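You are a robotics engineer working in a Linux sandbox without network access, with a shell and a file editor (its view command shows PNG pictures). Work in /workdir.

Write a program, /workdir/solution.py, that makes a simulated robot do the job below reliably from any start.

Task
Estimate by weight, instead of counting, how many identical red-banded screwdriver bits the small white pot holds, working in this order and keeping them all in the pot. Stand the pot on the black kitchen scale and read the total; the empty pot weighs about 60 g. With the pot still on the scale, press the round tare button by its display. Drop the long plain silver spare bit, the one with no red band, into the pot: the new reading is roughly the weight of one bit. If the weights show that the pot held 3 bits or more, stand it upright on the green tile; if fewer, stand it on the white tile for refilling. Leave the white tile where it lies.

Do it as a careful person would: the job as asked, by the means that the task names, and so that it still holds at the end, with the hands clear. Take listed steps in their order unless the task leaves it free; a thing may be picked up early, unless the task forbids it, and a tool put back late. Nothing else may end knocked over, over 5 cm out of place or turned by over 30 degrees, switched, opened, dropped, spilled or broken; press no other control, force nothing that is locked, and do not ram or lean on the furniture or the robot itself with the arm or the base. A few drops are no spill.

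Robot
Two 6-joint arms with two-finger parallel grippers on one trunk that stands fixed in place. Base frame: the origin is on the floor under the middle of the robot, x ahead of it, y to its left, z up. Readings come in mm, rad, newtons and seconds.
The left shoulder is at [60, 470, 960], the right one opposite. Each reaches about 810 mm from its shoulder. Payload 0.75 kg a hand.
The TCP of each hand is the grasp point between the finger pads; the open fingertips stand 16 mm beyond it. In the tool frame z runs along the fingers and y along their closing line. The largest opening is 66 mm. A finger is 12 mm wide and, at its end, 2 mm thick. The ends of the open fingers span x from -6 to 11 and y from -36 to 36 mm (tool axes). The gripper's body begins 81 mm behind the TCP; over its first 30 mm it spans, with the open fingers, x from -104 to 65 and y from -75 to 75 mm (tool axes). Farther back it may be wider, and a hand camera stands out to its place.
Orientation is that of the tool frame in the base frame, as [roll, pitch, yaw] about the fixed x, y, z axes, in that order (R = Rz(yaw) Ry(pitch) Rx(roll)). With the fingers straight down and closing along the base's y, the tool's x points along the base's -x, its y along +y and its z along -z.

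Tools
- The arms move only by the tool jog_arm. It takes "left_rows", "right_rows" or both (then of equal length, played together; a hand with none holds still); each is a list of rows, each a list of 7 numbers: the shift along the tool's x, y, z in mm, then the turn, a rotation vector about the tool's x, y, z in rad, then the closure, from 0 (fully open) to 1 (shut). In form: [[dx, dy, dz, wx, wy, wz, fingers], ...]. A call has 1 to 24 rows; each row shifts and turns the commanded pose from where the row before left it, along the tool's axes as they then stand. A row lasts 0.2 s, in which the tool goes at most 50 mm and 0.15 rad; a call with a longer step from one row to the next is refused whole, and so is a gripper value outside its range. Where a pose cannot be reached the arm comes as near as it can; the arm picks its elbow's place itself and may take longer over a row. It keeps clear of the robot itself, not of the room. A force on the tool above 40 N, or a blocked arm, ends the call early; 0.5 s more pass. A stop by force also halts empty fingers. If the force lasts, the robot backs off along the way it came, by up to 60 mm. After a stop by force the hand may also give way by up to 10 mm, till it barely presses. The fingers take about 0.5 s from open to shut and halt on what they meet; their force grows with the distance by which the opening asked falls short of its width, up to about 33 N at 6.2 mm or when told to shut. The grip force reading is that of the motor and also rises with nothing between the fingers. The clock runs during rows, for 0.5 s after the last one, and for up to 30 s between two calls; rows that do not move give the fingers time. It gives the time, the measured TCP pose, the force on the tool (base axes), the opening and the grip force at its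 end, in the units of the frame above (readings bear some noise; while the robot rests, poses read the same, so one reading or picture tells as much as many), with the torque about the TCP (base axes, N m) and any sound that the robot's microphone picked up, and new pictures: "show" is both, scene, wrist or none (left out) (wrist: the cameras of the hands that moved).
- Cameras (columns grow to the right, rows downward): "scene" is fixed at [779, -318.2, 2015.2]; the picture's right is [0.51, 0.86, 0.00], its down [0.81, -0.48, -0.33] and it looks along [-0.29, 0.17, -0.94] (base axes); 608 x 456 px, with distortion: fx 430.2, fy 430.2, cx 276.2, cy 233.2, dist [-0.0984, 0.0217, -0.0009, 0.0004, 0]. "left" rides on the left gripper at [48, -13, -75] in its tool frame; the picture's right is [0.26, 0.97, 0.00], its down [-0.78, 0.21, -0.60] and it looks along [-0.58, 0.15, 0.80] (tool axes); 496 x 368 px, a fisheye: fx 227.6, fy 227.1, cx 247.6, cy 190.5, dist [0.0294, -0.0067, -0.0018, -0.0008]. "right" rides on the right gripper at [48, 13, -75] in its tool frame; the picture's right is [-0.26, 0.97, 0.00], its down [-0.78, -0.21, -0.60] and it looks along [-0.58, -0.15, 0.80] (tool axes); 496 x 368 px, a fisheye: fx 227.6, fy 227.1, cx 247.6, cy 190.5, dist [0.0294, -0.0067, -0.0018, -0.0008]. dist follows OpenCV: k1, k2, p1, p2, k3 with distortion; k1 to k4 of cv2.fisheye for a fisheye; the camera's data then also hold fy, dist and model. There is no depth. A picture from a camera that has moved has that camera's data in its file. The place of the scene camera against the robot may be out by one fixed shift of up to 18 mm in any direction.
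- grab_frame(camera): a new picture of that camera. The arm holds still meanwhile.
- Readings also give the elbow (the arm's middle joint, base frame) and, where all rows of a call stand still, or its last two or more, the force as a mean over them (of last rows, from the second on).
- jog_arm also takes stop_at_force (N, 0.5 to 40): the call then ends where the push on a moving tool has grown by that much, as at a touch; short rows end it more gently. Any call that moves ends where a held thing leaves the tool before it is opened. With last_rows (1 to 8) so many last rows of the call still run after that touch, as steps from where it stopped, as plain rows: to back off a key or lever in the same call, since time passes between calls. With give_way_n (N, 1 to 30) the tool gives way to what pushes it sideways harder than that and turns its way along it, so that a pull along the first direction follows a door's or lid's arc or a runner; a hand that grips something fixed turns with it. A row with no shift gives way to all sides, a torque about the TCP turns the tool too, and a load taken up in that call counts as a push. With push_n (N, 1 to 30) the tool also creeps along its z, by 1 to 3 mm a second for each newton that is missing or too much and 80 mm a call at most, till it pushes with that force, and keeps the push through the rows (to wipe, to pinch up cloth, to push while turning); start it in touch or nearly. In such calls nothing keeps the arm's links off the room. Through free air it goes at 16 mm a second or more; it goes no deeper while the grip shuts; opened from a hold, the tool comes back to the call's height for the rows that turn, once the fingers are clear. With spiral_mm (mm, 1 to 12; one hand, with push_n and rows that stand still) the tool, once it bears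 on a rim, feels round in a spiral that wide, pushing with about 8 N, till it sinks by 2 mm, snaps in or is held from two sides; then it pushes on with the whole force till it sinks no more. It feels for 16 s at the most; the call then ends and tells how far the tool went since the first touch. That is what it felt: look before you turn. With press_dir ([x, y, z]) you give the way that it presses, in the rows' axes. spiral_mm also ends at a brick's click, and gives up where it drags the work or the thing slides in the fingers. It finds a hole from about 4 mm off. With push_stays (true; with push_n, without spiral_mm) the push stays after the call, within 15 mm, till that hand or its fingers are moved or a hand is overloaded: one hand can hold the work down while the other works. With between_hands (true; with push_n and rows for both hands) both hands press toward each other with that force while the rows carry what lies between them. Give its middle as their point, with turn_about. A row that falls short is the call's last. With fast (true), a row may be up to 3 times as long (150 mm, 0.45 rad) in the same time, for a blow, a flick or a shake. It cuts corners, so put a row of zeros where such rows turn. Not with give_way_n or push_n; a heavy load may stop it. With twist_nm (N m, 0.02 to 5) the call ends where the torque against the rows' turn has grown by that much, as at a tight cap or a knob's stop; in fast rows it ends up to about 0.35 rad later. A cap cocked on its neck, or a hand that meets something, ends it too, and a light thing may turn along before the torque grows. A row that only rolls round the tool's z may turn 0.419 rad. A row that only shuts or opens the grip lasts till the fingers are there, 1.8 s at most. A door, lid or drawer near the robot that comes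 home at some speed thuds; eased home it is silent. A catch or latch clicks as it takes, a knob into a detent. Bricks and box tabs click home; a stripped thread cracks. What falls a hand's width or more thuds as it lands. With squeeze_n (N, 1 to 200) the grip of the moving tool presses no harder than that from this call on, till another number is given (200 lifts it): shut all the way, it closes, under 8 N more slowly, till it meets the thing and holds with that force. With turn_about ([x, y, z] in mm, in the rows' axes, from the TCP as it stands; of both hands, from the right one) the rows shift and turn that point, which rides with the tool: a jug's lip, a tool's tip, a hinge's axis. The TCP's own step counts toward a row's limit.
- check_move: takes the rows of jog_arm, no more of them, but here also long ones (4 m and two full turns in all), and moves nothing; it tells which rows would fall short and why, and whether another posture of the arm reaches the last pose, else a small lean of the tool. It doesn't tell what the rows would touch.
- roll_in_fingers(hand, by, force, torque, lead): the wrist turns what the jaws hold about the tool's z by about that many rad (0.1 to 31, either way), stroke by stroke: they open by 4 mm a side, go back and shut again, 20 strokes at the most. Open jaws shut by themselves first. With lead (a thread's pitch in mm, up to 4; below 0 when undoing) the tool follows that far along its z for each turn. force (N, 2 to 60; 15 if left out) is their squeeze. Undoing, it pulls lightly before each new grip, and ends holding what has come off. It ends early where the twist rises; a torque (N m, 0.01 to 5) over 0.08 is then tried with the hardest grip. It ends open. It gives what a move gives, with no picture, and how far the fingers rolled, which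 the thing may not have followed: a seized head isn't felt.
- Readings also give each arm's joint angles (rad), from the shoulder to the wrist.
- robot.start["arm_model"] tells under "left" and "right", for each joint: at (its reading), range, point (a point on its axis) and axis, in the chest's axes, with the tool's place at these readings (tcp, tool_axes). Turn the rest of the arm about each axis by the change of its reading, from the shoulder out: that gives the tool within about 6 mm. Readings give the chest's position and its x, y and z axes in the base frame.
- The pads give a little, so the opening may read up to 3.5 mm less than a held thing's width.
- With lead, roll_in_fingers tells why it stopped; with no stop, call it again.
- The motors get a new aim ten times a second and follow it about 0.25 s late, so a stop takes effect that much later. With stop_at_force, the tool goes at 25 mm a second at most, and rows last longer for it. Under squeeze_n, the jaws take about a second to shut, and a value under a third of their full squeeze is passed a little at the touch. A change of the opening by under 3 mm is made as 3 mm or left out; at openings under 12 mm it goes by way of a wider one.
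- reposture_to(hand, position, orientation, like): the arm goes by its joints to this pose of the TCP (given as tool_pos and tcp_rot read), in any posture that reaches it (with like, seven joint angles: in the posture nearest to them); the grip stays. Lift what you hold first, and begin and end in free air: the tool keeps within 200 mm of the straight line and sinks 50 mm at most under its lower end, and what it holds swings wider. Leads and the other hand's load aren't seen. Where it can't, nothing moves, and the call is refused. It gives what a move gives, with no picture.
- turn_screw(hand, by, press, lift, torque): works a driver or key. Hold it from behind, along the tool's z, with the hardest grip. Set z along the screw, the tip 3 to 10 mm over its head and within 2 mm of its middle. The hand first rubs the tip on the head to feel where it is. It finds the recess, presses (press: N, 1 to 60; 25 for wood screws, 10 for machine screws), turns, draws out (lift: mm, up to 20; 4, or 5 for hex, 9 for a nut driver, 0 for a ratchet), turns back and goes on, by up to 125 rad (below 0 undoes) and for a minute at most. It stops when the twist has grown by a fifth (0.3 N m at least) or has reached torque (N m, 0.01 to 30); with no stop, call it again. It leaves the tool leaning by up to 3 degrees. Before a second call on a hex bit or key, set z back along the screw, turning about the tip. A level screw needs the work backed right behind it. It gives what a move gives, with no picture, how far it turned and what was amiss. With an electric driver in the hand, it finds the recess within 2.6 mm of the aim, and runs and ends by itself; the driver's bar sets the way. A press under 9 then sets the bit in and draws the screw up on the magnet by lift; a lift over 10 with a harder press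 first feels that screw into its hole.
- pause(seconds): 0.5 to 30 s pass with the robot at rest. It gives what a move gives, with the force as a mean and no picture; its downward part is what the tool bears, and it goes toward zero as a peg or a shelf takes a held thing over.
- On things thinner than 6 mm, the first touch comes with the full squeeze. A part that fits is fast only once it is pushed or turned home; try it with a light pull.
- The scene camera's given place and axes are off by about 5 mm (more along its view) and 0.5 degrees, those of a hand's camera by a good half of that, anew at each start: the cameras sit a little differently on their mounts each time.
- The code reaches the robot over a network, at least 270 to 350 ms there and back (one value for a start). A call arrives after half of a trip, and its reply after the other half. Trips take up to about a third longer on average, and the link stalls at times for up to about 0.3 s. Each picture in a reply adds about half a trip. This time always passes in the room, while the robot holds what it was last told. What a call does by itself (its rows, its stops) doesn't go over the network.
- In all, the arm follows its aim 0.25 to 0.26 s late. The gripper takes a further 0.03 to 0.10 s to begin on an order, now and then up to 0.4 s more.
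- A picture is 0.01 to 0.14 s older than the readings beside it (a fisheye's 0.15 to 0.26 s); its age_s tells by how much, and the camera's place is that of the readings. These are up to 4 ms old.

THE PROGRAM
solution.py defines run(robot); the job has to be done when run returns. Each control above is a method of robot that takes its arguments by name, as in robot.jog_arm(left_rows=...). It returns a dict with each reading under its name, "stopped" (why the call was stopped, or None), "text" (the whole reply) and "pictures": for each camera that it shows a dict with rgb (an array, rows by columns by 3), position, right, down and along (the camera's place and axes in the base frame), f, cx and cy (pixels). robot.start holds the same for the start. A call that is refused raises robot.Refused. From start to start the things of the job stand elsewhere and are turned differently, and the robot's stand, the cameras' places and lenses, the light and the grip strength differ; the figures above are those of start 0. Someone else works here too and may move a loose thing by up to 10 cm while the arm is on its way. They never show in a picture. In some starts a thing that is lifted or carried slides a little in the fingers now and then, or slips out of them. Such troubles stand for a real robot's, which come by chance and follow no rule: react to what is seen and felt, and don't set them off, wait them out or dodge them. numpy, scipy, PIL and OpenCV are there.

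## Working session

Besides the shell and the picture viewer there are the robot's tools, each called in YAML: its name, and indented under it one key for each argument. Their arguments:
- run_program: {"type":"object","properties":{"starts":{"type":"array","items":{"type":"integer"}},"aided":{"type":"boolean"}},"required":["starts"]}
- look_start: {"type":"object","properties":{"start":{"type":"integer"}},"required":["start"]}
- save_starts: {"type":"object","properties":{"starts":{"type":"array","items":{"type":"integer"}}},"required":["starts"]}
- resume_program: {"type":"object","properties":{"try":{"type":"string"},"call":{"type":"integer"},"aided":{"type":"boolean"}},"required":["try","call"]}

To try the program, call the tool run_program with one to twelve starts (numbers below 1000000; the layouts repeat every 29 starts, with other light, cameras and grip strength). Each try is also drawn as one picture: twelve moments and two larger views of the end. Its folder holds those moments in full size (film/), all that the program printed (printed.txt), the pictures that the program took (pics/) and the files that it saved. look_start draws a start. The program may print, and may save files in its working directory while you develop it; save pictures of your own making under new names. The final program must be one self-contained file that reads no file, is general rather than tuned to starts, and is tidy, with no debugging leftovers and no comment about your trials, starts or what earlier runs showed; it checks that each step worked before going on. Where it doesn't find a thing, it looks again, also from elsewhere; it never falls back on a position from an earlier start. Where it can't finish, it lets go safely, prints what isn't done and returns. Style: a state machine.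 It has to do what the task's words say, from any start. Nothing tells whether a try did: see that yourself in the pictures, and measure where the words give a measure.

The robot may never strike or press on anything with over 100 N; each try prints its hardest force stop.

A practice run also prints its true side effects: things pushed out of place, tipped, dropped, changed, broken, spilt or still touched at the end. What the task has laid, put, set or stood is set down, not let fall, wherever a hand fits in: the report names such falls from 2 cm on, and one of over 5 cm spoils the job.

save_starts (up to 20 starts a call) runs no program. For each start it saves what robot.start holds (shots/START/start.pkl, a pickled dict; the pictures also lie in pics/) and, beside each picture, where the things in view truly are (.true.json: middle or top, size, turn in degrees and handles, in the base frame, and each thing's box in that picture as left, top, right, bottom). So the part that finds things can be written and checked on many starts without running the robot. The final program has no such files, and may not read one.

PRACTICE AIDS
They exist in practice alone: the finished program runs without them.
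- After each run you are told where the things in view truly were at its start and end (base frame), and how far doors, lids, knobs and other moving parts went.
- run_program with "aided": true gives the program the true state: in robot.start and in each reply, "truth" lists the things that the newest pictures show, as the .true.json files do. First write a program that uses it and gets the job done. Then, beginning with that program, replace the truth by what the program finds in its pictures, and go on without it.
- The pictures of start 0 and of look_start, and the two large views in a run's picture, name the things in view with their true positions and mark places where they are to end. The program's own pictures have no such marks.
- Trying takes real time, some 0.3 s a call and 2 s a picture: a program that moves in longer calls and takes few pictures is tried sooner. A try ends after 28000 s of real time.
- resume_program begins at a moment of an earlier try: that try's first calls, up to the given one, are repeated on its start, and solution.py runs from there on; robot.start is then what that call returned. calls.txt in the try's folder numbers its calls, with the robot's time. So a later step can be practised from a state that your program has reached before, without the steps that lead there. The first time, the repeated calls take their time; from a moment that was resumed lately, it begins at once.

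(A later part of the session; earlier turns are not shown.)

```bash
cd /workdir && cat src/g_job.py
```

```text
# ---------------------------------------------------------------------------------------------
# The job

class State(Enum):
    STAND_ON_SCALE = "stand the pot on the scale"
    READ_TOTAL = "read the total weight"
    TARE = "tare the scale"
    ADD_SPARE_BIT = "drop the spare bit into the pot"
    READ_ONE_BIT = "read the weight of one bit"
    STAND_ON_TILE = "stand the pot on its tile"
    DONE = "done"


class Job:
    """Each state does one step, checks it and names the next state. After a setback the hands let
    go and draw back, what was lost is looked for anew, and the step is tried again."""

    ATTEMPTS = 7

    def __init__(self, robot):
        self.robot = robot
        self.arms = Arm(robot, "right"), Arm(robot, "left")
        self.things, self.last_seen, self.doubted = {}, {}, []
        self.scene_error = None         # how far the scene camera's places are off from the hands'
        self.total = self.one_bit = None
        self.bit_in_pot = self.bit_slipped = False
        self.state, self.setbacks = State.STAND_ON_SCALE, Counter()

    def run(self):
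        steps = {State.STAND_ON_SCALE: self.stand_on_scale, State.READ_TOTAL: self.read_total,
                 State.TARE: self.tare, State.ADD_SPARE_BIT: self.add_spare_bit,
                 State.READ_ONE_BIT: self.read_one_bit, State.STAND_ON_TILE: self.stand_on_tile}
        while self.state is not State.DONE and self.setbacks[self.state] < self.ATTEMPTS:
            try:
                if self.state is not State.STAND_ON_TILE and not self.pot_on_pan():
                    self.state = State.STAND_ON_SCALE
                self.state = steps[self.state]()
            except (Setback, self.robot.Refused) as trouble:
                print(f"Setback while trying to {self.state.value}: {trouble}.")
                self.setbacks[self.state] += 1
                self.draw_back()
        self.draw_back()
        if self.state is State.DONE:
            print("Done.")
        else:
            left = list(State)[list(State).index(self.state):-1]
            print(f"Not done: {'; '.join(state.value for state in left)}.")

    # The states

    def stand_on_scale(self):
        if not self.pot_on_pan():
            self.take_over(self.nearest_arm(self.find("pot").place))
            self.move_pot("scale", self.weighing_point())
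            if not self.pot_on_pan():
                raise Setback("the pot is not on the pan")
        if self.total is None:
            return State.READ_TOTAL
        return State.READ_ONE_BIT if self.bit_in_pot else State.TARE

    def read_total(self):
        grams = self.read_scale()
        if grams < 0.7 * EMPTY_POT_GRAMS:
            self.forget("pot")
            raise Setback(f"the scale shows only {grams} g")
        self.total = grams
        print(f"The pot with its bits weighs {grams} g.")
        return State.TARE

    def tare(self):
        self.press_button()
        grams = self.read_scale()
        if grams > 1:
            raise Setback(f"the scale still shows {grams} g")
        return State.ADD_SPARE_BIT

    def add_spare_bit(self):
        if not (self.bit_slipped and self.bit_fell_into_pot()):
            self.bit_slipped = False
            arm, grip = self.grip_bit(self.arms)
            if not reaches_into(arm, self.things["pot"]):
                self.pass_bit(arm, grip)
                arm, grip = self.grip_bit([self.other(arm)])
            self.drop_bit(arm, grip)
        self.bit_in_pot = True
        return State.READ_ONE_BIT

    def read_one_bit(self):
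        grams = self.read_scale()
        if grams < 2:
            self.bit_in_pot, self.state = False, State.ADD_SPARE_BIT
            raise Setback("the scale shows no bit in the pot")
        self.one_bit = grams
        print(f"One bit weighs {grams} g, so the pot held about {self.bits_held()} bits.")
        return State.STAND_ON_TILE

    def stand_on_tile(self):
        tile = "green tile" if self.bits_held() >= ENOUGH_BITS else "white tile"
        self.move_pot(tile, TILE_HEIGHT * UP)
        along, across, _ = np.abs(self.things[tile].to_own(self.things["pot"].place))
        if along > 25 or across > 9:
            raise Setback(f"the pot is not in the middle of the {tile}")
        print(f"The pot stands on the {tile}.")
        return State.DONE

    def bits_held(self):
        return round((self.total - EMPTY_POT_GRAMS) / self.one_bit)

    def pot_on_pan(self):
        offset = self.find("scale").to_own(self.find("pot").place) - PAN_MIDDLE
        return (np.abs(offset[:2]) < np.array(PAN_SIZE) / 2 - POT_FOOT + 4).all()

    # The arms

    def nearest_arm(self, place, arms=None):
        return min(arms or self.arms, key=lambda arm: level_distance(arm.shoulder, place))

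    def other(self, arm):
        return self.arms[arm is self.arms[0]]

    def take_over(self, arm):
        """Give the bench to one arm. At its first turn it learns from the scale how its hand is misread."""
        self.other(arm).park()
        if not arm.calibrated:
            scale = self.find("scale")
            self.look_at(arm, scale.to_base([0.0, 10.0, SCALE_HEIGHT]), 150.0)
            fit = self.refit(arm, "scale", UNCALIBRATED)
            arm.learn_orientation(fit.camera_turn)
            if self.scene_error is None:
                self.scene_error = (scale.place - fit.thing.place) * [1, 1, 0]
                for thing in self.things.values():
                    thing.place = thing.place - self.scene_error * (thing.kind != "scale")

    def draw_back(self):
        for arm in self.arms:
            try:
                arm.park()
            except (Setback, self.robot.Refused) as trouble:
                print(f"Setback while drawing back: {trouble}.")

    # Finding things

    def forget(self, kind):
        if kind in self.things:
            self.last_seen[kind] = self.things.pop(kind).place[:2]

    def doubt(self, kind):
        """Forget a thing that a closer look denied; the two tiles may have been mixed up."""
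        self.doubted.append(self.things[kind])
        for lost in TILES if kind in TILES else [kind]:
            self.forget(lost)

    def scene_view(self):
        for arm in self.arms:
            arm.park()
        view = View(self.robot.grab_frame(camera="scene")["pictures"]["scene"])
        if self.scene_error is not None:
            view.eye = view.pivot = view.eye - self.scene_error
        return view

    def survey(self):
        """Look with the scene camera for all things whose place is not known."""
        view = self.scene_view()
        for kind in LOOKS:
            if kind not in self.things and not (kind == "bit" and self.bit_in_pot):
                self.search_in(view, kind)

    def search_in(self, view, kind):
        if "pot" in self.things:
            view.hide(pot_solid(self.things["pot"]))
        thing = search(view, kind, self.things, self.doubted)
        if thing:
            self.things[kind] = thing

    def find(self, kind):
        """Where a thing is. If the scene camera misses it, the hands' cameras sweep the bench."""
        if kind == "pot" and kind not in self.things and kind in self.last_seen:
            self.search_round(self.last_seen[kind], kind)       # glare on the pan can hide it from above
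        if kind not in self.things:
            self.survey()
        stations = [(560, -330), (580, -520), (640, -180), (580, 30), (600, 220), (600, 400), (700, -400)]
        if kind == "green tile":
            stations.reverse()
        for station in [self.last_seen[kind]] + stations if kind in self.last_seen else stations:
            if kind not in self.things:
                self.search_round(station, kind)
        if kind not in self.things:
            self.doubted.clear()
            raise Setback(f"the {kind} is nowhere to be seen")
        return self.things[kind]

    def search_round(self, place, kind):
        point = np.r_[place, BENCH_Z]
        arm = self.nearest_arm(point)
        if kind == "scale":
            self.draw_back()
        else:
            self.take_over(arm)
        self.look_at(arm, point, 190.0)
        self.search_in(arm.look(), kind)

    def look_at(self, arm, point, distance):
        """Point the hand's camera at a place, from another side after each setback."""
        swing = (0, 18, -18)[self.setbacks[self.state] % 3] * DEG
        arm.opening = FULL_OPENING
        arm.travel(cheapest(looking_poses(arm, point, distance, swing, self.things.get("pot")), "look there"))

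    def fit_near(self, view, kind, spread):
        if kind != "pot" and "pot" in self.things:
            view.hide(pot_solid(self.things["pot"]))
        return fit_thing(view, self.things[kind], spread)

    def refit(self, arm, kind, spread):
        """Find a thing's exact place in the hand's camera."""
        view = arm.look()
        fit = self.fit_near(view, kind, spread)
        if kind == "pot" and fit.support < 0.8:
            leaning = self.fit_near(view, kind, LEANING)
            fit = leaning if leaning.support > fit.support + 0.12 else fit
        if not believable(view, fit) or fit.in_sight < 0.2:
            self.doubt(kind)
            raise Setback(f"the {kind} is not where it was expected")
        self.things[kind] = fit.thing
        return fit

    def refresh(self, arm, kinds):
        """Bring the places of those of these things up to date that the hand's camera sees well."""
        for kind in kinds:
            fit = self.fit_near(arm.look(), kind, NEAR)
            if fit.in_sight > 0.2 and fit.support > 0.7:
                self.things[kind] = fit.thing

    # The scale

    def weighing_point(self):
        """The point of the pan from which the arms best manage all that follows."""
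        scale, pot, spots = self.things["scale"], self.things["pot"], free_spots(self.things)
        bit_arm = self.nearest_arm(self.things.get("bit", pot).place)
        tiles = [self.things[kind].place for kind in TILES if kind in self.things]

        def cost(spot):
            return (route(self.arms, pot.place, spot, spots)[0] + strain(bit_arm, spot)
                    + sum(route(self.arms, spot, tile, spots)[0] for tile in tiles)
                    + 0.3 * (level_distance(spot, scale.to_base(PAN_MIDDLE)) / 30) ** 2)

        return scale.to_own(min(pan_spots(scale), key=cost))

    def read_scale(self):
        """Read the display from one side after another till two readings agree."""
        readings = []
        display = self.find("scale").to_base(DISPLAY_MIDDLE)
        for arm in sorted(self.arms, key=lambda arm: level_distance(arm.shoulder, display)):
            for swing, distance in ((0, 70), (22, 80), (-22, 80), (0, 115), (35, 110), (-35, 110)):
                poses = list(looking_poses(arm, display, distance, swing * DEG, self.things.get("pot")))
                if not poses:
                    continue
                self.take_over(arm)
                arm.opening = FULL_OPENING
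                arm.travel(cheapest(poses, "see the display"))
                view = arm.look()
                fit = self.fit_near(view, "scale", ROUGH)
                if fit.support < 0.4:
                    self.forget("scale")
                    raise Setback("the scale is not where it was expected")
                grams = read_display(view, fit)
                if grams is not None:
                    if any(abs(grams - earlier) <= 1 for earlier in readings):
                        return grams
                    readings.append(grams)
        self.forget("pot")
        raise Setback("the display cannot be read")

    def press_button(self):
        button, pot, options = self.things["scale"].to_base(BUTTON_TOP), self.things["pot"], []
        for arm, tilt, swing in product(self.arms, TILTS, np.array([0, 15, -15]) * DEG):
            pose = pointing(tool_axes(arm.bearing(button) + swing, tilt), button)
            cost = effort(arm, pose.shifted(20 * UP)) + 4 * abs(swing) + 4 * arm.parked
            if cost < np.inf and clears(pot, pose, 0.0, 10.0) and clears(pot, pose.back(60), FULL_OPENING):
                options.append((cost, (arm, pose)))
        arm, pose = cheapest(options, "press the tare button")
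        self.take_over(arm)
        arm.opening = FULL_OPENING
        arm.travel(pose.back(60))
        pose = pointing(pose.axes, self.refit(arm, "scale", NEAR).thing.to_base(BUTTON_TOP))
        arm.set_opening(0.0)
        arm.move(pose.shifted(22 * UP))
        arm.reach(pose.shifted(9 * UP), (2.0, 2.0, 5.0))
        touched = arm.lower_to_touch(pose)
        arm.move(pose.shifted(20 * UP), pose.back(60))
        if not touched:
            raise Setback("the fingers did not meet the button")

    # The bit

    def grip_bit(self, arms):
        """Take the bit with one of these arms. Returns that arm and its grip."""
        arm = self.nearest_arm(self.find("bit").place, arms)
        self.take_over(arm)
        self.look_at(arm, self.things["bit"].place, 90.0)
        self.refit(arm, "bit", ROUGH)
        self.refresh(arm, [kind for kind, thing in self.things.items()
                           if kind != "bit" and thing.distance(self.things["bit"].place) < 60])
        arm, grip = best_bit_grip(arms, self.things)
        self.take_over(arm)
        arm.travel(grip.pose(self.things["bit"]).back(75))
        self.refit(arm, "bit", ROUGH)
        arm.move(grip.pose(self.things["bit"]).back(35))
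        pose = grip.pose(self.refit(arm, "bit", NEAR).thing)
        arm.set_opening(grip.opening)
        arm.reach(pose.shifted(10 * UP), (2.0, 2.0, 6.0))
        if arm.lower_to_touch(pose):
            # A finger that bears on the bench drags the hand as it closes, so most of the way is unloaded.
            arm.opening = grip.release
            arm.press(0.0)
            arm.press(6.0)
            arm.set_opening(0.0, BIT_SQUEEZE)
        if arm.opening or not (2.0 < arm.width < 11.0 or abs(arm.width - BIT_SIZE[0]) < 6.0):
            self.doubt("bit")
            raise Setback("the fingers missed the bit")
        self.forget("bit")
        return arm, grip

    @staticmethod
    def lay_bit(arm, grip, pose):
        arm.move(pose.shifted(28 * UP))
        arm.reach(pose.shifted(10 * UP), (3.0, 3.0, 6.0))
        arm.lower_to_touch(pose)
        arm.press(-2.0)
        arm.set_opening(grip.release)
        arm.move(arm.pose.back(30))

    def pass_bit(self, arm, grip):
        """Lay the held bit down within the other arm's reach."""
        pose, bit = cheapest(relay_poses(arm, self.other(arm), grip, self.things), "pass the bit on")
        arm.move(arm.pose.shifted(28 * UP))
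        self.lay_bit(arm, grip, pose)
        self.things["bit"] = bit

    def drop_bit(self, arm, grip):
        origin = arm.pose

        def over_pot():
            pose = cheapest(drop_poses(arm, self.things["pot"], grip), "reach into the pot")
            rise = self.things["pot"].place[2] + POT_HEIGHT + 10 - pose.to_base(grip.ends)[:, 2].min()
            return pose, pose.shifted(rise * UP)

        try:
            _, above = over_pot()
            start = origin.shifted(28 * UP)
            beside = min(arm.path(start, above, 10.0), key=lambda pose: abs(level_distance(pose.place, above.place) - 80))
            arm.move(start, beside.shifted(UP * (above.place - beside.place)[2]), above)
            self.refit(arm, "pot", ROUGH)
            inside, above = over_pot()
            arm.reach(above, (3.0, 3.0, 6.0))
            arm.move(inside)
            if arm.width < 2.0:
                raise Setback("the bit slipped out of the fingers")
        except Setback:
            self.bit_slipped, self.last_seen["bit"] = True, arm.pose.place[:2]
            if arm.width >= 2.0:
                arm.travel(origin.shifted(60 * UP))
                self.lay_bit(arm, grip, origin)
            raise
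        arm.set_opening(grip.release)
        arm.move(above)

    def bit_fell_into_pot(self):
        """A bit that was lost is in the pot if the scale bears it and it does not lie on the pan."""
        if self.read_scale() < 2:
            return False
        scale, pot = self.things["scale"], self.things["pot"]
        arm = self.nearest_arm(self.last_seen["bit"])
        for swing in (None, 25 * DEG, -25 * DEG):
            if swing is None:
                view = self.scene_view()
            else:
                self.take_over(arm)
                arm.travel(cheapest(looking_poses(arm, pot.place, 130.0, swing, pot), "see the pan"))
                view = arm.look()
            self.search_in(view, "bit")
            if "bit" in self.things and scale.distance(self.things["bit"].place) < 0:
                return False
            self.things.pop("bit", None)
        return True

    # The pot

    def move_pot(self, kind, point):
        """Stand the pot on a point of the scale or of a tile. If no one arm reaches both places,
        the first leaves it on a free spot for the second."""
        self.find("scale")
        goal = self.find(kind).to_base(point)
        _, arm, spot = route(self.arms, self.find("pot").place, goal, free_spots(self.things))
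        if spot is not None:
            self.carry_pot(arm, "scale", self.things["scale"].to_own(spot))
            arm = self.other(arm)
        self.carry_pot(arm, kind, point)

    def carry_pot(self, arm, kind, point):
        """Take the pot to a point given in the frame of the scale or of a tile."""
        self.take_over(arm)
        if kind in TILES:
            goal = self.things[kind].to_base(point)
            arm.opening = FULL_OPENING
            arm.travel(wall_grip(arm, goal, carrying_tilt(arm, (self.things["pot"].place, goal))).back(100))
            self.refit(arm, kind, ROUGH)
        self.grip_pot(arm, self.things[kind].to_base(point))
        origin, width = self.things["pot"].place, arm.width
        hold = Pose(arm.pose.to_own(origin), arm.pose.axes.T @ self.things["pot"].axes)
        try:
            hold = self.bring_pot(arm, hold, origin)
            if hold.to_own(FINGERTIP)[2] > POT_HEIGHT - POT_GRIP_DEPTH / 2 or arm.width < 0.55 * width:
                raise Setback("the pot is sliding out of the fingers")
            hold = self.bring_pot(arm, hold, self.things[kind].to_base(point))
            fit = self.fit_near(arm.look(), kind, ROUGH if kind in TILES else NEAR)
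            if fit.in_sight > 0.2 and fit.support < 0.4:
                self.forget(kind)
                raise Setback(f"the {kind} has been moved")
            if fit.in_sight > 0.2 and fit.support > 0.8:
                self.things[kind] = fit.thing
            self.set_pot_down(arm, hold, self.things[kind].to_base(point))
        except Setback:
            if arm.opening == 0 and arm.width > 1.0:
                arm.move(self.holding_pose(arm, hold, np.r_[origin[:2], CARRY_HEIGHT]))
                self.set_pot_down(arm, hold, origin)
            self.forget("pot")
            raise
        arm.move(arm.pose.back(50))
        arm.opening = FULL_OPENING
        arm.move(arm.pose.back(45))
        if self.refit(arm, "pot", NEAR).thing.slant > 8 * DEG:
            raise Setback("the pot does not stand upright")
        self.refresh(arm, [kind])

    def grip_pot(self, arm, goal):
        def grip():
            pot = self.things["pot"]
            return wall_grip(arm, pot.place, carrying_tilt(arm, (pot.place, goal)), pot.axes[:, 2])

        arm.opening = FULL_OPENING
        arm.travel(grip().back(90))
        self.refit(arm, "pot", ROUGH)
        arm.opening = POT_OPENING
        arm.move(grip().back(48))
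        self.refit(arm, "pot", NEAR)
        arm.reach(grip(), (3.0, 3.0, 3.0))
        fit = self.fit_near(arm.look(), "pot", NEAR)
        if fit.support < 0.35:
            self.forget("pot")
            raise Setback("the pot is not between the fingers")
        self.things["pot"] = fit.thing
        arm.set_opening(0.0)
        if not 1.0 < arm.width < 14.0:
            raise Setback("the fingers missed the pot's wall")

    @staticmethod
    def holding_pose(arm, hold, place):
        """The hand's pose that has the held pot upright, or as nearly so as can be, at this place."""
        axes = turn(UP * (arm.bearing(place) - arm.bearing(arm.pose.to_base(hold.place)))) @ arm.pose.axes
        righting = np.cross(axes @ hold.axes[:, 2], UP)
        poses = ((share, pointing(turn(share * righting) @ axes, place, hold.place)) for share in np.linspace(0, 1, 6))
        return cheapest(((effort(arm, pose) + ((1 - share) * np.linalg.norm(righting) / (1.5 * DEG)) ** 2, pose)
                         for share, pose in poses), "bring the pot there")

    def bring_pot(self, arm, hold, place):
        """Bring the held pot over a place. Returns its pose in the tool frame as it is seen there."""
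        arm.reach(self.holding_pose(arm, hold, np.r_[place[:2], CARRY_HEIGHT]), (9.0, 9.0, 6.0))
        if arm.width < 1.0:
            raise Setback("the pot slipped out of the fingers")
        self.things["pot"] = Thing(arm.pose.to_base(hold.place), arm.pose.axes @ hold.axes, "pot")
        fit = self.fit_near(arm.look(), "pot", IN_HAND)
        if fit.support < 0.45:
            return hold
        seen_from = Pose(arm.pose.place, turn(fit.camera_turn) @ arm.pose.axes)
        return Pose(seen_from.to_own(fit.thing.place), seen_from.axes.T @ fit.thing.axes)

    def set_pot_down(self, arm, hold, place):
        pose = self.holding_pose(arm, hold, place)
        arm.reach(pose.shifted(9 * UP), (3.0, 3.0, 6.0))
        if arm.width < 1.0:
            raise Setback("the pot slipped out of the fingers")
        if not arm.lower_to_touch(pose):
            raise Setback("the pot did not meet its support")
        arm.press(0.0)
        self.things["pot"] = Thing.upright("pot", arm.pose.to_base(hold.place))
        arm.set_opening(POT_OPENING)


def run(robot):
    Job(robot).run()
```

```bash
cd /workdir && cat src/e_arm.py src/f_plan.py
```

```text
# ---------------------------------------------------------------------------------------------
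# An arm

def tool_axes(azimuth, tilt=0.0, lean=0.0, roll=0.0):
    """Fingers down, then tilted toward the azimuth, leaned to its left and rolled about themselves."""
    return (turn(UP * azimuth) @ turn([lean, 0, 0]) @ turn([0, -tilt, 0]) @ np.diag([-1.0, 1.0, -1.0])
            @ turn(UP * roll))


def finger_points(points, opening, side):
    return (points + [0, opening / 2, 0]) * [1, side, 1]


class Arm:
    """Moves one arm to poses. The joints are soft, so each command leads its joint by the lag
    that is expected for the way it moves, and what lag remains is learned after each move."""

    JOINTS = [0, 1, 3, 4, 5, 6]
    # Lag in mrad of a [rising, falling] joint, per [1, level reach of upper arm, forearm, hand].
    LAG = np.array([[[-3, 0, 0, 0], [11, 10, -14, 4], [-10, 0, 11, -2], [-1, 0, 0, 0], [-6, 0, 0, 7], [-3, 0, 0, 0]],
                    [[2, 0, 0, 0], [6, 26, 22, 5], [-39, 0, 55, -3], [4, 0, 0, 0], [2, 0, 0, 6], [1, 0, 0, 0]]])

    def __init__(self, robot, name):
        self.robot, self.name = robot, name
        self.side = 1 if name == "right" else -1        # the side of the arm on which the bench's middle lies
        model, chest = robot.start["arm_model"][name], np.array(robot.start["chest position"])
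        self.zero, self.limits, axes, points = (np.array(model[k])[self.JOINTS] for k in ("at", "range", "axis", "point"))
        self.joint_axes, self.joint_points = axes / np.linalg.norm(axes, axis=1)[:, None], points + chest
        self.zero_pose = Pose(model["tcp"] + chest, Rotation.from_matrix(np.transpose(model["tool_axes"])).as_matrix())
        self.shoulder = self.joint_points[1]
        self.links = np.linalg.norm(np.diff([*self.joint_points[[1, 2, 4]], self.zero_pose.place], axis=0), axis=1)
        self.rest = Pose(self.shoulder + [240.0, -70.0 * self.side, 160.0], tool_axes(0.0))
        self.misread = np.zeros(6)      # by how much the joints truly stand beyond their readings
        self.calibrated = False
        self.mount_error, self.mount_support = np.zeros(3), 0.0
        self.extra_lag, self.trim, self.falling = np.zeros((2, 6)), np.zeros(6), np.zeros(6, int)
        self.opening, self.aim = FULL_OPENING, None
        self.take_readings(robot.start)
        self.home_posture = self.posture
        self.fit_camera_mount(robot.start["pictures"][name])

    # Kinematics

    def forward(self, joints):
        """The read pose at these joint angles, and each joint's axis and a point on it."""
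        whole, shift, axes, points = np.eye(3), np.zeros(3), [], []
        turns = turn(self.joint_axes * (joints - self.zero)[:, None])
        for step, axis, point in zip(turns, self.joint_axes, self.joint_points):
            axes.append(whole @ axis)
            points.append(whole @ point + shift)
            shift, whole = shift + whole @ (point - step @ point), whole @ step
        return Pose(whole @ self.zero_pose.place + shift, whole @ self.zero_pose.axes), np.array(axes), np.array(points)

    def inverse(self, pose, joints):
        """The joint angles nearest to the given ones at which the arm reads this pose."""
        for _ in range(60):
            now, axes, points = self.forward(joints)
            error = np.r_[pose.place - now.place, 200 * turn_vector(pose.axes @ now.axes.T)]
            if np.abs(error).max() < 0.02:
                return joints
            jacobian = np.hstack([np.cross(axes, now.place - points), 200 * axes])
            step = np.linalg.solve(jacobian @ jacobian.T + 9 * np.eye(6), jacobian @ error)
            joints = joints + step * min(1.0, 0.2 / np.abs(step).max())
        raise Setback(f"the {self.name} arm cannot reach there")

    def true_axes(self, joints):
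        """The hand's true axes within its read ones."""
        return self.forward(joints)[0].axes.T @ self.forward(joints + self.misread)[0].axes

    def bearing(self, place):
        x, y, _ = place - self.shoulder
        return np.arctan2(y, x)

    def slack(self, pose):
        """By how much the arm is short of its full stretch at this pose."""
        wrist = pose.back(self.links[2]).place
        return self.links[:2].sum() - np.linalg.norm(wrist - self.shoulder)

    def path(self, start, goal, step):
        """Poses from start to goal that sweep round the shoulder."""
        def coordinates(pose):
            azimuth = self.bearing(pose.place)
            return np.r_[level_distance(pose.place, self.shoulder), azimuth, pose.place[2],
                         turn_vector(tool_axes(azimuth).T @ pose.axes)]

        first, last = coordinates(start), coordinates(goal)
        length = max(np.linalg.norm(goal.place - start.place), 350 * np.linalg.norm(turn_vector(start.axes.T @ goal.axes)))
        for radius, azimuth, height, *tilt in np.linspace(first, last, int(length / step) + 2)[1:]:
            yield Pose(np.r_[self.shoulder[:2], height] + radius * heading(azimuth), tool_axes(azimuth) @ turn(tilt))

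    # Readings

    def take_readings(self, reply):
        self.read = Pose(np.array(reply[f"{self.name}_tool_pos"], float),
                         Rotation.from_euler("xyz", reply[f"{self.name}_tcp_rot"]).as_matrix())
        self.posture = list(reply[f"{self.name}_joint angles"])
        self.joints = self.inverse(self.read, np.array(self.posture)[self.JOINTS])
        self.pose = Pose(self.read.place, self.read.axes @ self.true_axes(self.joints))
        self.width = reply[f"{self.name}_width"]

    # Moving

    @property
    def parked(self):
        return self.aim is not None and np.linalg.norm(self.read.place - self.rest.place) < 40

    def park(self):
        """Let go, and draw back to the side, out of the scene camera's way."""
        if self.aim is None:
            self.set_aim(self.rest, self.home_posture)
        elif not self.parked:
            self.set_opening(max(self.opening, min(self.width + 14, FULL_OPENING)))
            try:
                self.move(self.lifted(self.pose))
                self.opening = FULL_OPENING
                self.move(self.rest, step=FAST)
            except Setback:
                self.play([self.read.back(70).shifted(30 * UP)])
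                self.set_aim(self.rest, self.home_posture)

    def set_aim(self, pose, posture):
        """Command a pose outright; rows then count from it."""
        self.aim = self.read
        orientation = Rotation.from_matrix(pose.axes).as_euler("xyz")
        reply = self.robot.reposture_to(hand=self.name, position=pose.place.tolist(),
                                        orientation=orientation.tolist(), like=posture)
        self.take_readings(reply)
        self.aim = self.read if reply["stopped"] else pose

    def command(self, joints):
        """The pose to command so that the arm comes to rest at these joint angles."""
        pose, _, points = self.forward(joints)
        reaches = [level_distance(p, self.shoulder) for p in (points[1], points[2], points[4], pose.place)]
        lag = self.LAG @ np.r_[1, np.diff(reaches) / self.links] / 1000 + self.extra_lag
        led = joints - lag[self.falling, np.arange(6)] + self.trim
        if (led < self.limits[:, 0]).any() or (led > self.limits[:, 1]).any():
            raise Setback(f"a joint of the {self.name} arm is at its limit")
        return self.forward(led)[0]

    def play(self, commands, **options):
        """Send commanded poses as rows. Returns why the arm was stopped, if it was."""
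        rows, closure, aim = [], 1 - self.opening / FULL_OPENING, self.aim
        for command in commands:
            shift, twist = command.place - aim.place, turn_vector(aim.axes.T @ command.axes)
            count = int(max(np.linalg.norm(shift) / 48, np.linalg.norm(twist) / 0.14)) + 1
            for part in range(count):
                axes = aim.axes @ turn(twist * part / count)
                rows.append([*(shift @ axes / count).tolist(), *(twist / count).tolist(), closure])
            aim = command
        rows += [[0.0] * 6 + [closure]] * 2
        for first in range(0, len(rows), 24):
            reply = self.robot.jog_arm(**{f"{self.name}_rows": rows[first:first + 24]}, **options)
            self.take_readings(reply)
            if reply["stopped"]:
                self.falling, self.trim = np.ones(6, int), np.zeros(6)
                self.set_aim(self.command(self.joints), self.posture)
                return reply["stopped"]
        self.aim = aim
        return None

    def joint_path(self, goals, step):
        joints, here, path = self.joints, self.pose, []
        for goal in goals:
            for pose in self.path(here, goal, step):
                for _ in range(2):
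                    joints = self.inverse(Pose(pose.place, pose.axes @ self.true_axes(joints).T), joints)
                path.append(joints)
            here = goal
        return path

    def commands(self, path):
        """The commands for a path of joint angles, and each joint's last run without turning back."""
        last, run, commands = self.joints, np.zeros(6), []
        for joints in path:
            moved = np.abs(joints - last) > 0.0015
            turned = moved & ((joints < last) != self.falling)
            run = np.where(turned, 0, run) + moved * np.abs(joints - last)
            last = np.where(moved, joints, last)
            self.falling, self.trim = self.falling ^ turned, self.trim * ~turned
            commands.append(self.command(joints))
        return commands, run

    def follow(self, path):
        """Run along a path of joint angles. Returns why the arm was stopped, if it was, and the
        joints' last runs."""
        for _ in range(7):
            commands, run = self.commands(path)
            stopped = self.play(commands)
            # Near full stretch the joints' friction alone can read as a force.
            if not (stopped and "force" in stopped and self.slack(self.pose) < 60):
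                break
            path = path[np.argmin([np.abs(joints - self.joints).max() for joints in path]):]
        return stopped, run

    def move(self, *goals, step=GENTLE):
        """Pass through these true poses in free air."""
        path = self.joint_path(goals, step)
        self.trim = np.zeros(6)
        stopped, run = self.follow(path)
        if stopped:
            raise Setback(f"the {self.name} arm was {stopped}")
        learned = 0.5 * (run > 0.025) * (self.joints - path[-1])
        self.extra_lag[self.falling, np.arange(6)] += learned.clip(-0.005, 0.005)
        self.trim = learned.clip(-0.005, 0.005)

    def reach(self, goal, tolerance):
        """Move to the goal, then correct till the hand is within the tolerance along each axis."""
        self.move(goal)
        for _ in range(3):
            if (np.abs(self.read.place - goal.place) < tolerance).all():
                break
            joints = self.joint_path([goal], GENTLE)[-1]
            self.trim = self.trim + (joints - self.joints) * ((joints < self.joints) == self.falling)
            self.follow([joints])

    @staticmethod
    def lifted(pose):
        """This pose, drawn back along the fingers to a height at which the hand clears everything."""
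        return pose.back(max(CLEAR_HEIGHT - pose.place[2], 0.0) / -pose.axes[2, 2])

    def travel(self, goal):
        self.move(self.lifted(self.pose), self.lifted(goal), goal, step=FAST)

    def lower_to_touch(self, goal, beyond=20.0):
        """From just above the goal, go down until the hand no longer follows, and tell if it did."""
        heights = [self.read.place[2]] * 2
        for depth in np.arange(-3.0, beyond, 3.0):
            self.follow(self.joint_path([goal.shifted(-depth * UP)], GENTLE))
            heights.append(self.read.place[2])
            lag = heights[-1] - goal.place[2] + depth
            if depth > -3.0 and abs(heights[-3] - heights[-1]) < 2.2 and lag > 5.0:
                return True
        return False

    def press(self, give):
        """Press down by so many mm of the joints' give; 0 takes the load off."""
        self.play([self.command(self.joints).shifted(-give * UP)])

    def set_opening(self, opening, squeeze=FULL_SQUEEZE):
        if opening != self.opening:
            self.opening = opening
            if self.play([self.aim], squeeze_n=squeeze):
                self.play([self.aim], squeeze_n=squeeze)

    # Seeing

    def fit_camera_mount(self, picture):
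        """Find where the camera truly sits on the hand from the outline of the open fingers."""
        view = View(picture)
        view.carry(self.read, Pose(np.zeros(3), np.eye(3)))
        points, tangents = finger_outline(self.width)
        gains, shift = np.tile([0.0, -2.0, 0.0], (len(points), 1)), np.zeros(3)
        for reach in (14.0, 10.0, 6.0, 4.0, 3.0):
            pixels, normals = view.normals(points + shift, tangents)
            offsets, strength, seen = view.edges(pixels, normals, gains, reach)
            targets, weights = pixels + offsets[:, None] * normals, ramp(strength, 0.2, 0.6) * seen
            result = least_squares(
                lambda trial: np.r_[weights * ((view.project(points + trial) - targets) * normals).sum(1), 0.15 * trial],
                shift, loss="soft_l1", f_scale=0.5)
            shift = result.x
        support = np.mean(weights * (np.abs(result.fun[:-3]) < 0.8))
        if support > self.mount_support:
            self.mount_error, self.mount_support = shift, support

    def look(self):
        picture = self.robot.grab_frame(camera=self.name)["pictures"][self.name]
        if self.width > 60 and self.mount_support < 0.9:
            self.fit_camera_mount(picture)
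        view, pose = View(picture), self.pose
        view.carry(self.read, Pose(pose.to_base(-self.mount_error), pose.axes))
        view.pivot = pose.place
        for solid in FINGER_SOLIDS:
            for side in (1, -1):
                view.hide(pose.to_base(finger_points(solid, self.width, side)))
        return view

    def learn_orientation(self, camera_turn):
        """Put a turn of the camera from its read pose down to the three joints of the wrist."""
        wrist_axes = self.forward(self.joints)[1][3:]
        self.misread[3:] += np.linalg.solve(wrist_axes @ wrist_axes.T + 0.005 * np.eye(3), wrist_axes @ camera_turn)
        self.pose = Pose(self.read.place, self.read.axes @ self.true_axes(self.joints))
        self.calibrated = True


# ---------------------------------------------------------------------------------------------
# Choosing poses and routes

def effort(arm, pose):
    """How hard a pose is: far tilted fingers and a straight elbow both count against it."""
    slack = arm.slack(pose)
    return (pose.slant / (10 * DEG)) ** 2 + (max(48 - slack, 0) / 9) ** 2 if slack > 5 else np.inf


def cheapest(options, purpose):
    """The choice of least cost among (cost, choice) pairs."""
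    cost, choice = min(options, key=lambda option: option[0], default=(np.inf, None))
    if cost == np.inf:
        raise Setback(f"there is no way to {purpose}")
    return choice


def pointing(axes, point, in_hand=FINGERTIP):
    """The pose with these axes that brings a point of the hand to a point of the room."""
    return Pose(point - axes @ in_hand, axes)


@lru_cache(maxsize=None)
def hand_points(opening):
    """Points on the parts of the hand that are the first to meet anything."""
    share = np.linspace(0, 1, 24)[:, None, None]
    edges = (FINGER_SOLIDS[0][[0, 0, 1, 1]] * (1 - share) + FINGER_SOLIDS[0][2:] * share).reshape(-1, 3)
    finger = np.vstack([edges, FINGER_SOLIDS[1]])
    body = [[x, y, -81] for x in np.linspace(-104, 65, 12) for y in np.linspace(-75, 75, 11)]
    return np.vstack([finger_points(finger, opening, 1), finger_points(finger, opening, -1), body])


def wall_gap(pot, points):
    """The least distance of these points from the pot's wall."""
    x, y, z = pot.to_own(points).T
    wall = POT_FOOT + POT_SLOPE * np.minimum(z, POT_HEIGHT) - POT_WALL / 2
    return np.hypot(np.hypot(x, y) - wall, np.maximum(z - POT_HEIGHT, 0)).min() - POT_WALL / 2


def clears(pot, pose, opening, margin=14.0):
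    """Whether the hand keeps off the pot as it comes in along its fingers to this pose."""
    points = hand_points(opening)
    return pot is None or all(wall_gap(pot, pose.back(back).to_base(points)) > margin for back in range(0, 61, 15))


def pot_solid(pot):
    ring = np.array([heading(angle) for angle in np.linspace(0, 2 * np.pi, 12, endpoint=False)])
    return pot.to_base(np.vstack([ring * POT_FOOT, ring * POT_RIM + UP * POT_HEIGHT]))


def looking_poses(arm, point, distance, swing, pot):
    """Poses from which the hand's camera sees the point clear of the fingers, with their cost."""
    for tilt, farther in product(TILTS, (0.0, 20.0, 40.0)):
        pose = pointing(tool_axes(arm.bearing(point) + swing, tilt), point, np.array([12.0, 0.0, distance + farther]))
        cost = effort(arm, pose) + farther / 4
        if cost < np.inf and clears(pot, pose, FULL_OPENING):
            yield cost, pose


def wall_grip(arm, place, tilt, axis=UP):
    """The pose that pinches the side wall of a pot that stands at this place with this axis."""
    azimuth = arm.bearing(place) + arm.side * 15 * DEG
    along_wall = POT_GRIP_DEPTH * np.tan(tilt) / 2
    radius = POT_RIM - POT_SLOPE * POT_GRIP_DEPTH - POT_WALL / 2 - along_wall ** 2 / (2 * POT_RIM)
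    tip = (along_wall * heading(azimuth) + arm.side * radius * heading(azimuth + np.pi / 2)
           + (POT_HEIGHT - POT_GRIP_DEPTH) * UP)
    return pointing(tool_axes(azimuth, tilt, -arm.side * POT_SLOPE), place + turn(np.cross(UP, axis)) @ tip)


def carrying_tilt(arm, places):
    """The tilt of the one grip that best holds the pot over all these places."""
    return cheapest(((max(effort(arm, wall_grip(arm, np.r_[place[:2], CARRY_HEIGHT], tilt)) for place in places), tilt)
                     for tilt in TILTS), "carry the pot")


def least_gap(things, points, level):
    """The least distance of these points from the things that rise above this level."""
    gaps = [wall_gap(things["pot"], points)]
    for kind in TOPS.keys() & things.keys():
        if BENCH_Z + TOPS[kind] > level + 5:
            above = points[:, 2] - things[kind].place[2] - TOPS[kind]
            gaps.append(np.hypot(np.maximum(things[kind].distance(points), 0), np.maximum(above, 0)).min())
    return min(gaps)


@dataclass
class BitGrip:
    axes: np.ndarray
    shift: np.ndarray               # of the fingertips from the bit's middle
    opening: float
    lies: np.ndarray                # the bit's direction once the fingers have closed on it

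    def pose(self, bit):
        return pointing(self.axes, bit.place + self.shift)

    @property
    def ends(self):
        """Where the held bit's ends are in the tool frame."""
        along = np.array([-0.5, 0.5]) * BIT_SIZE[0] - self.shift @ self.lies
        return FINGERTIP + (np.outer(along, self.lies) + BIT_HEIGHT / 2 * UP) @ self.axes

    @property
    def release(self):
        """The opening at which the fingers just clear the bit."""
        return 13.0 if self.opening < BIT_SIZE[0] else BIT_SIZE[0] + 7.0


def bit_grips(arm, bit):
    """Ways to take the lying bit, with their cost: across it, at best in the middle, or by its ends."""
    bearing, lengthwise, tilts = arm.bearing(bit.place), heading(bit.yaw), np.arange(-10, 56, 5) * DEG

    def outward(angle):
        return bearing + (angle - bearing + np.pi / 2) % np.pi - np.pi / 2

    def hardness(axes):
        pose = pointing(axes, bit.place)
        return max(effort(arm, pose.back(distance)) for distance in (-8, 25))

    for tilt, skew, lean in product(tilts, np.arange(-30, 31, 15) * DEG, np.arange(-14, 15, 7) * DEG):
        azimuth = outward(bit.yaw + skew)
        axes = tool_axes(azimuth, tilt, lean)
        cost = hardness(axes) + (skew / (8 * DEG)) ** 2 + (lean / (4 * DEG)) ** 2
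        for along, opening in product((0.0, 9.0, -9.0, 17.0, -17.0), (BIT_OPENING, 16.0)):
            if skew == 0 or opening == BIT_OPENING:
                lies = heading(azimuth) * np.sign(heading(azimuth) @ lengthwise)
                yield cost + abs(along) / 2 + BIT_OPENING - opening, BitGrip(axes, along * lengthwise, opening, lies)
    for tilt, aside in product(np.arange(-30, 56, 5) * DEG, (0.0, 3.0, -3.0)):
        azimuth = outward(bit.yaw + np.pi / 2)
        grip = BitGrip(tool_axes(azimuth, tilt), aside * heading(azimuth), BIT_SIZE[0] + 13, lengthwise)
        yield hardness(grip.axes) + 25 + abs(aside), grip


def drop_poses(arm, pot, grip):
    """Poses that hold the bit low in the pot, with their cost."""
    ends = grip.ends
    points = np.vstack([hand_points(grip.release), ends])
    for tilt, height in product(TILTS, np.arange(24.0, 55.0, 3.0)):
        pose = pointing(tool_axes(arm.bearing(pot.place), tilt), pot.place, ends.mean(0))
        pose = pose.shifted(UP * (pot.place[2] + height - pose.to_base(ends)[:, 2].min()))
        gap = wall_gap(pot, pose.to_base(points))
        cost = effort(arm, pose.shifted(UP * (POT_HEIGHT + 10 - height))) + height - 2 * min(gap, 12)
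        if gap > 5 and cost < np.inf:
            yield cost, pose


def reaches_into(arm, pot):
    return strain(arm, pot.place) < 3


def best_bit_grip(arms, things):
    """The easiest arm and grip that keep the hand off the other things, at best of an arm that
    reaches into the pot."""
    bit, pot = things["bit"], things["pot"]
    options = [(cost + 50 * (not reaches_into(arm, pot)), arm, grip)
               for arm in arms for cost, grip in bit_grips(arm, bit)]
    options = sorted((option for option in options if option[0] < np.inf), key=lambda option: option[0])
    for margin in (4.0, 1.5):
        for _, arm, grip in options:
            pose = grip.pose(bit)
            ways = ((pose, grip.opening), (pose.shifted(10 * UP), grip.opening), (pose.back(35), FULL_OPENING))
            if (all(least_gap(things, at.to_base(hand_points(opening)), bit.place[2]) > margin for at, opening in ways)
                    and (not reaches_into(arm, pot) or any(drop_poses(arm, pot, grip)))):
                return arm, grip
    raise Setback("there is no way to take the bit")


def relay_poses(arm, other, grip, things):
    """Poses that lay the held bit on the bench in line with the other arm, each with the bit as
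    it then lies, and their cost."""
    spots = free_spots(things)
    spots = spots[spots[:, 2] == BENCH_Z]
    for spot in spots[np.argsort(strain(other, spots) + 4 * strain(arm, spots))[:12]]:
        for half_turn, aside, roll in product((0, np.pi), np.array([-15, 0, 15]) * DEG, np.arange(-30, 31, 5) * DEG):
            yaw = other.bearing(spot) + half_turn + aside
            axes = turn(UP * (yaw - np.arctan2(*grip.lies[1::-1]))) @ turn(grip.lies * roll) @ grip.axes
            pose = pointing(axes, spot + BIT_HEIGHT / 2 * UP, grip.ends.mean(0))
            twist = np.linalg.norm(turn_vector(tool_axes(arm.bearing(spot)).T @ axes))
            yield (effort(arm, pose.shifted(25 * UP)) + 10 * strain(other, spot) + 4 * twist ** 2 + 4 * abs(aside),
                   (pose, Thing.upright("bit", spot, yaw)))


def strain(arm, places):
    """How near the limit of its reach an arm is when it works on a pot at these places."""
    return np.exp((np.linalg.norm((places - arm.shoulder)[..., :2], axis=-1) - 732) / 14)


def route(arms, start, goal, spots):
    """The cost of bringing the pot to the goal, the arm that takes it first, and the spot where
    that arm leaves it for the other one (None if it goes all the way)."""
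    def leg(arm, source, target):
        # The lifted pot sags in the fingers, which shortens the reach for setting it down.
        return 1 + np.maximum(strain(arm, source), 2.5 * strain(arm, target))

    options = [(leg(arm, start, goal), arm, None) for arm in arms]
    for first, second in (arms, arms[::-1]):
        costs = leg(first, start, spots) + leg(second, spots, goal)
        options.append((costs.min(), first, spots[costs.argmin()]))
    return min(options, key=lambda option: option[0])


def pan_spots(scale):
    """Places where the pot stands well within the scale's pan."""
    steps = np.linspace(-1, 1, 7)
    return scale.to_base([PAN_MIDDLE + [30 * x, 27 * y, 0] for x, y in product(steps, steps) if x * x + y * y < 1.5])


def free_spots(things):
    """Places on the bench, or on the scale clear of its button, where the pot can wait for the other arm."""
    x, y = np.meshgrid(np.arange(BENCH_EDGE + POT_FOOT + 6, 680, 3), np.arange(-240, 240, 3))
    spots, scale = np.stack([x.ravel(), y.ravel(), np.full(x.size, BENCH_Z)], 1), things["scale"]
    on_bench = np.min([thing.distance(spots) for kind, thing in things.items() if kind != "pot"], 0) > POT_FOOT + 10
    from_button = np.linalg.norm((spots - scale.to_base(BUTTON_TOP))[:, :2], axis=1)
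    on_scale = (scale.distance(spots) < -0.8 * POT_FOOT) & (from_button > POT_FOOT + 17)
    return np.vstack([spots[on_bench], spots[on_scale] + SCALE_HEIGHT * UP])
```

```bash
cd /workdir && cat lib.py t7.py t_scene.py show.py build.sh devbuild.sh dev/spy.py dev/wrap.py; ls; ls runs | tr '\n' ' '
```

```text
import glob
exec(''.join(open(f).read() for f in sorted(glob.glob('/workdir/src/[a-z]_*.py'))))
np.set_printoptions(precision=1,suppress=True,linewidth=200)
import pickle
def unplain(x):
    if isinstance(x,tuple) and len(x)==2 and isinstance(x[0],str) and isinstance(x[1],dict):
        if x[0]=='View':
            d=x[1]; v=View(d['lens']); v.eye,v.axes,v.pivot,v.hidden=d['eye'],d['axes'],d['pivot'],d['hidden'].astype(np.float32); return v
        if x[0]=='Thing' and 'yaw' in x[1]: return Thing.upright(**x[1])
        return globals()[x[0]](**{k:unplain(v) for k,v in x[1].items()})
    return x
def loadlog(d): return [{k:unplain(v) for k,v in e.items()} for e in pickle.load(open(f'/workdir/runs/{d}/log.pkl','rb'))]
from lib import *
from PIL import Image
import sys
L=loadlog(sys.argv[1]); e=L[int(sys.argv[2])]; v=e['view']
Image.fromarray(v.rgb.astype(np.uint8)).resize((1216,912),Image.BICUBIC).save('/tmp/a.png')
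look=LOOKS[e['kind']]; plan=BenchMap(v,BENCH_Z+look.level,look.step)
for s,p,y in plan.peaks(look.score,look.yaws,look.count,look.apart): print(round(s,2),p)
t=e['true']; f=fit_thing(v,t,(5.0, 2.0, 0.0, 4 * DEG, 0.0),400); print(t.place,f.thing.place,f.support,f.in_sight)
from lib import *
import sys,time
from geo import load
N={'pot':'glue pot','scale':'kitchen scale','green tile':'green subway tile','white tile':'white subway tile','bit':'long driver bit'}
for s in range(int(sys.argv[1]),int(sys.argv[2])):
    S,T=load(s); v=View(S['pictures']['scene']); t0=time.time(); T={**load(s%29)[1],**T}
    if 'kitchen scale' not in T: T['kitchen scale']=dict(centre=np.array(T['kitchen scale pan']['top'])+[0,18,0])
    th={}; o=[]; off=0
    for k in LOOKS:
        t=search(v,k,th,[])
        if t is None: o.append(k+' NONE'); continue
        th[k]=t
        if k=='pot': v.hide(pot_solid(t))
        d=(t.place-T[N[k]]['centre'])[:2]
        if k=='scale': off=d; o.append('scale %s z%.0f yaw %.1f'%(d,t.place[2]-860,(t.yaw/DEG+180)%360-180))
        else: o.append('%s %.0f%s'%(k[:3],np.linalg.norm(d-off),' BAD' if np.linalg.norm(d-off)>20 else ''))
    print(s,' | '.join(o),'%.1fs'%(time.time()-t0))
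from lib import *
from PIL import Image,ImageDraw
import sys
def overlay(e,sc=2):
    v=e['view']; f=e['fit']; im=Image.fromarray((v.rgb*(1-.4*v.hidden[...,None])).astype(np.uint8)).resize((int(v.rgb.shape[1]*sc),int(v.rgb.shape[0]*sc)),Image.BICUBIC); d=ImageDraw.Draw(im)
    pts=outline(f.thing,v.eye)[0] if e['kind']!='bit' else np.array([[x,y,5.4] for x in(-25,0,25) for y in(-5,5)])
    for x,y in (f.project(v,pts)+.5)*sc: d.ellipse([x-1,y-1,x+1,y+1],fill=(0,255,0))
    d.text((4,4),'%s %s %.2f %.2f'%(e['tag'],e['kind'],f.support,f.in_sight),fill=(255,255,0))
    return np.array(im)
if __name__=='__main__':
    L=loadlog(sys.argv[1]); sc=float(sys.argv[2]); cols=int(sys.argv[3]); ims=[overlay(L[int(i)],sc) for i in sys.argv[4:]]
    while len(ims)%cols: ims.append(ims[0]*0)
    Image.fromarray(np.vstack([np.hstack(ims[i:i+cols]) for i in range(0,len(ims),cols)])).save('/tmp/a.png')
#!/bin/bash
# build.sh [extra file]: concatenates the parts into solution.py
cd /workdir; cat src/[a-z]_*.py $1 > solution.py
#!/bin/bash
cd /workdir; { echo; echo "import sys"; cat dev/spy.py dev/wrap.py $1; echo; } > /tmp/x.py; ./build.sh /tmp/x.py; python -c "import solution"
import pickle
np.set_printoptions(precision=1,suppress=True,linewidth=200)
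N={'pot':'glue pot','scale':'kitchen scale','green tile':'green subway tile','white tile':'white subway tile','bit':'long driver bit'}
LOG=[]; TR={}
class Spy:
    def __init__(s,r): s.r=r; s.start=r.start; s.Refused=r.Refused; s.n=-1; s.note(r.start)
    def note(s,r):
        for t in r.get('truth',[]): TR[t['name']]=t
        s.last=r; s.n+=1; s.clock=r['clock'] if 'clock' in r else s.clock; return r
    def __getattr__(s,n): return lambda **k: s.note(getattr(s.r,n)(**k))
def true(k):
    if N[k] not in TR: return None
    t=TR[N[k]]; return Thing.upright(k,np.r_[t['centre'][:2],t['foot_top_z'][0]],(t['yaw']-(180 if k=='scale' else 0))*DEG)
def plain(x):
    if isinstance(x,View): return ('View',dict(lens=x.lens,eye=x.eye,axes=x.axes,pivot=x.pivot,hidden=x.hidden>0))
    if isinstance(x,(Thing,Pose,Fit)): return (type(x).__name__,{k:plain(v) for k,v in vars(x).items()})
    return x
def keep(**k): LOG.append({a:plain(b) for a,b in k.items()})
import sys,builtins
_run=run
def run(robot):
    robot=Spy(robot); MV=[]; DET=open('detail.txt','w')
    def dp(*a): builtins.print(*a,file=DET)
    def both(*a): dp('[%.0f]'%robot.clock,*a); builtins.print('[%.0f]'%robot.clock,*a)
    globals()['print']=both
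    of=Arm.follow
    def follow(s,path):
        r=of(s,path); qc=s.inverse(s.aim,s.joints)
        MV.append(dict(h=s.name,q=s.joints,des=path[-1],qc=qc,fall=s.falling.copy(),run=r[1],extra=s.extra_lag.copy(),F=robot.last[s.name+'_contact_force'],caller=sys._getframe(1).f_code.co_name))
        g=s.forward(path[-1])[0].place
        dp('      #%d'%robot.n,s.name[0],sys._getframe(1).f_code.co_name,g,'err',s.read.place-g,'el %.2f'%s.joints[2],'tilt %.0f'%(np.arccos(-s.pose.axes[2,2])/DEG),'F %.0f'%np.linalg.norm(robot.last[s.name+'_contact_force']),'w',s.width)
        return r
    Arm.follow=follow
    op=Arm.play
    def play(s,c,**k):
        r=op(s,c,**k)
        if r: both('STOP',s.name,r,'el %.2f'%s.joints[2],'w',s.width,robot.last[s.name+'_contact_force'])
        snd=[l for l in robot.last['text'].split('\n') if 'sound' in l or 'hear' in l or 'short' in l]
        if snd: (dp if snd==['heard: click'] else both)('NOTE',snd)
        return r
    Arm.play=play
    oft=Job.fit_near
    def ft(s,view,kind,spread):
        f=oft(s,view,kind,spread); g=s.things[kind]; t=true(kind); c=sys._getframe(1); name=c.f_code.co_name
        if name=='refit': name=c.f_back.f_code.co_name
        keep(view=view,guess=g,fit=f,true=t,kind=kind,spread=spread,tag=name,tilt=TR.get(N[kind],{}).get('tilt'))
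        dp('  FIT',len(LOG)-1,name,kind,'sup %.2f %.2f'%(f.support,f.in_sight),'step',f.thing.place-g.place,'cam',f.camera_turn/DEG,*(['slant %.0f'%(f.thing.slant/DEG)] if f.thing.slant>.02 else []),*(('true',f.thing.place-t.place,'tilt',TR[N[kind]].get('tilt')) if t else ()))
        return f
    Job.fit_near=ft
    ord_=read_display
    def rd(view,fit):
        ink,px=display_ink(view,fit)
        if ink is not None: dp('  OCR %.2f %.2f %d'%max(match_number(ink,c,b*px) for c in(1,2,3) for b in(.5,.9,1.3)))
        else: dp('  OCR hidden')
        return ord_(view,fit)
    globals()['read_display']=rd
    osi=Job.search_in
    def si(s,view,kind):
        osi(s,view,kind); t=true(kind); dp('  SEARCH',len(LOG),'hand' if view.from_hand else 'scene',kind,s.things[kind].place if kind in s.things else None,t.place if t else '')
        if kind in('bit','pot'): keep(view=view,kind=kind,tag='search',true=t,found=s.things.get(kind))
    Job.search_in=si
    if 'HOOK' in globals(): HOOK(robot)
    try: _run(robot)
    finally: pickle.dump(LOG,open('log.pkl','wb')); pickle.dump(MV,open('mv.pkl','wb')); DET.close()
__pycache__
an1.py
an2.py
an3.py
an4.py
an5.py
an6.py
an7.py
an8.py
build.sh
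cal.pkl
cal.py
cal2.py
dev
devbuild.sh
ed.py
fing.py
fing2.py
geo.py
glyph.pkl
gs.pkl
kin.py
lib.py
mock.py
mont.py
ocr1.py
ocr2.py
ocr3.py
pics
runs
shots
show.py
solution.py
src
start0
t1.py
t2.py
t3.py
t4.py
t5.py
t6.py
t7.py
t8.py
t9.py
t_bit.py
t_bit2.py
t_bit3.py
t_edge.py
t_green.py
t_grip.py
t_ocr.py
t_pot.py
t_scale.py
t_scene.py
tab.py
003_start1 004_start1 004_start3 004_start5 004_start8 005_start1 006_start0 006_start17 006_start7 007_start0 007_start1 007_start2 007_start4 008_start0 008_start1 008_start2 008_start4 009_start0 009_start1 009_start2 010_start2 011_start0 011_start1 011_start2 012_start0 012_start10 012_start24 012_start3 012_start7 012_start8 013_start0 013_start15 013_start22 013_start23 013_start7 013_start8 014_start0 015_start0 016_start0 017_start0 017_start11 017_start15 017_start6 017_start7 017_start9 018_start7 019_start7 020_start7 021_start7 022_start12 022_start13 022_start14 022_start16 022_start6 022_start9 023_start7 024_start13 024_start14 024_start18 024_start19 024_start20 024_start21 024_start6 024_start7 
```

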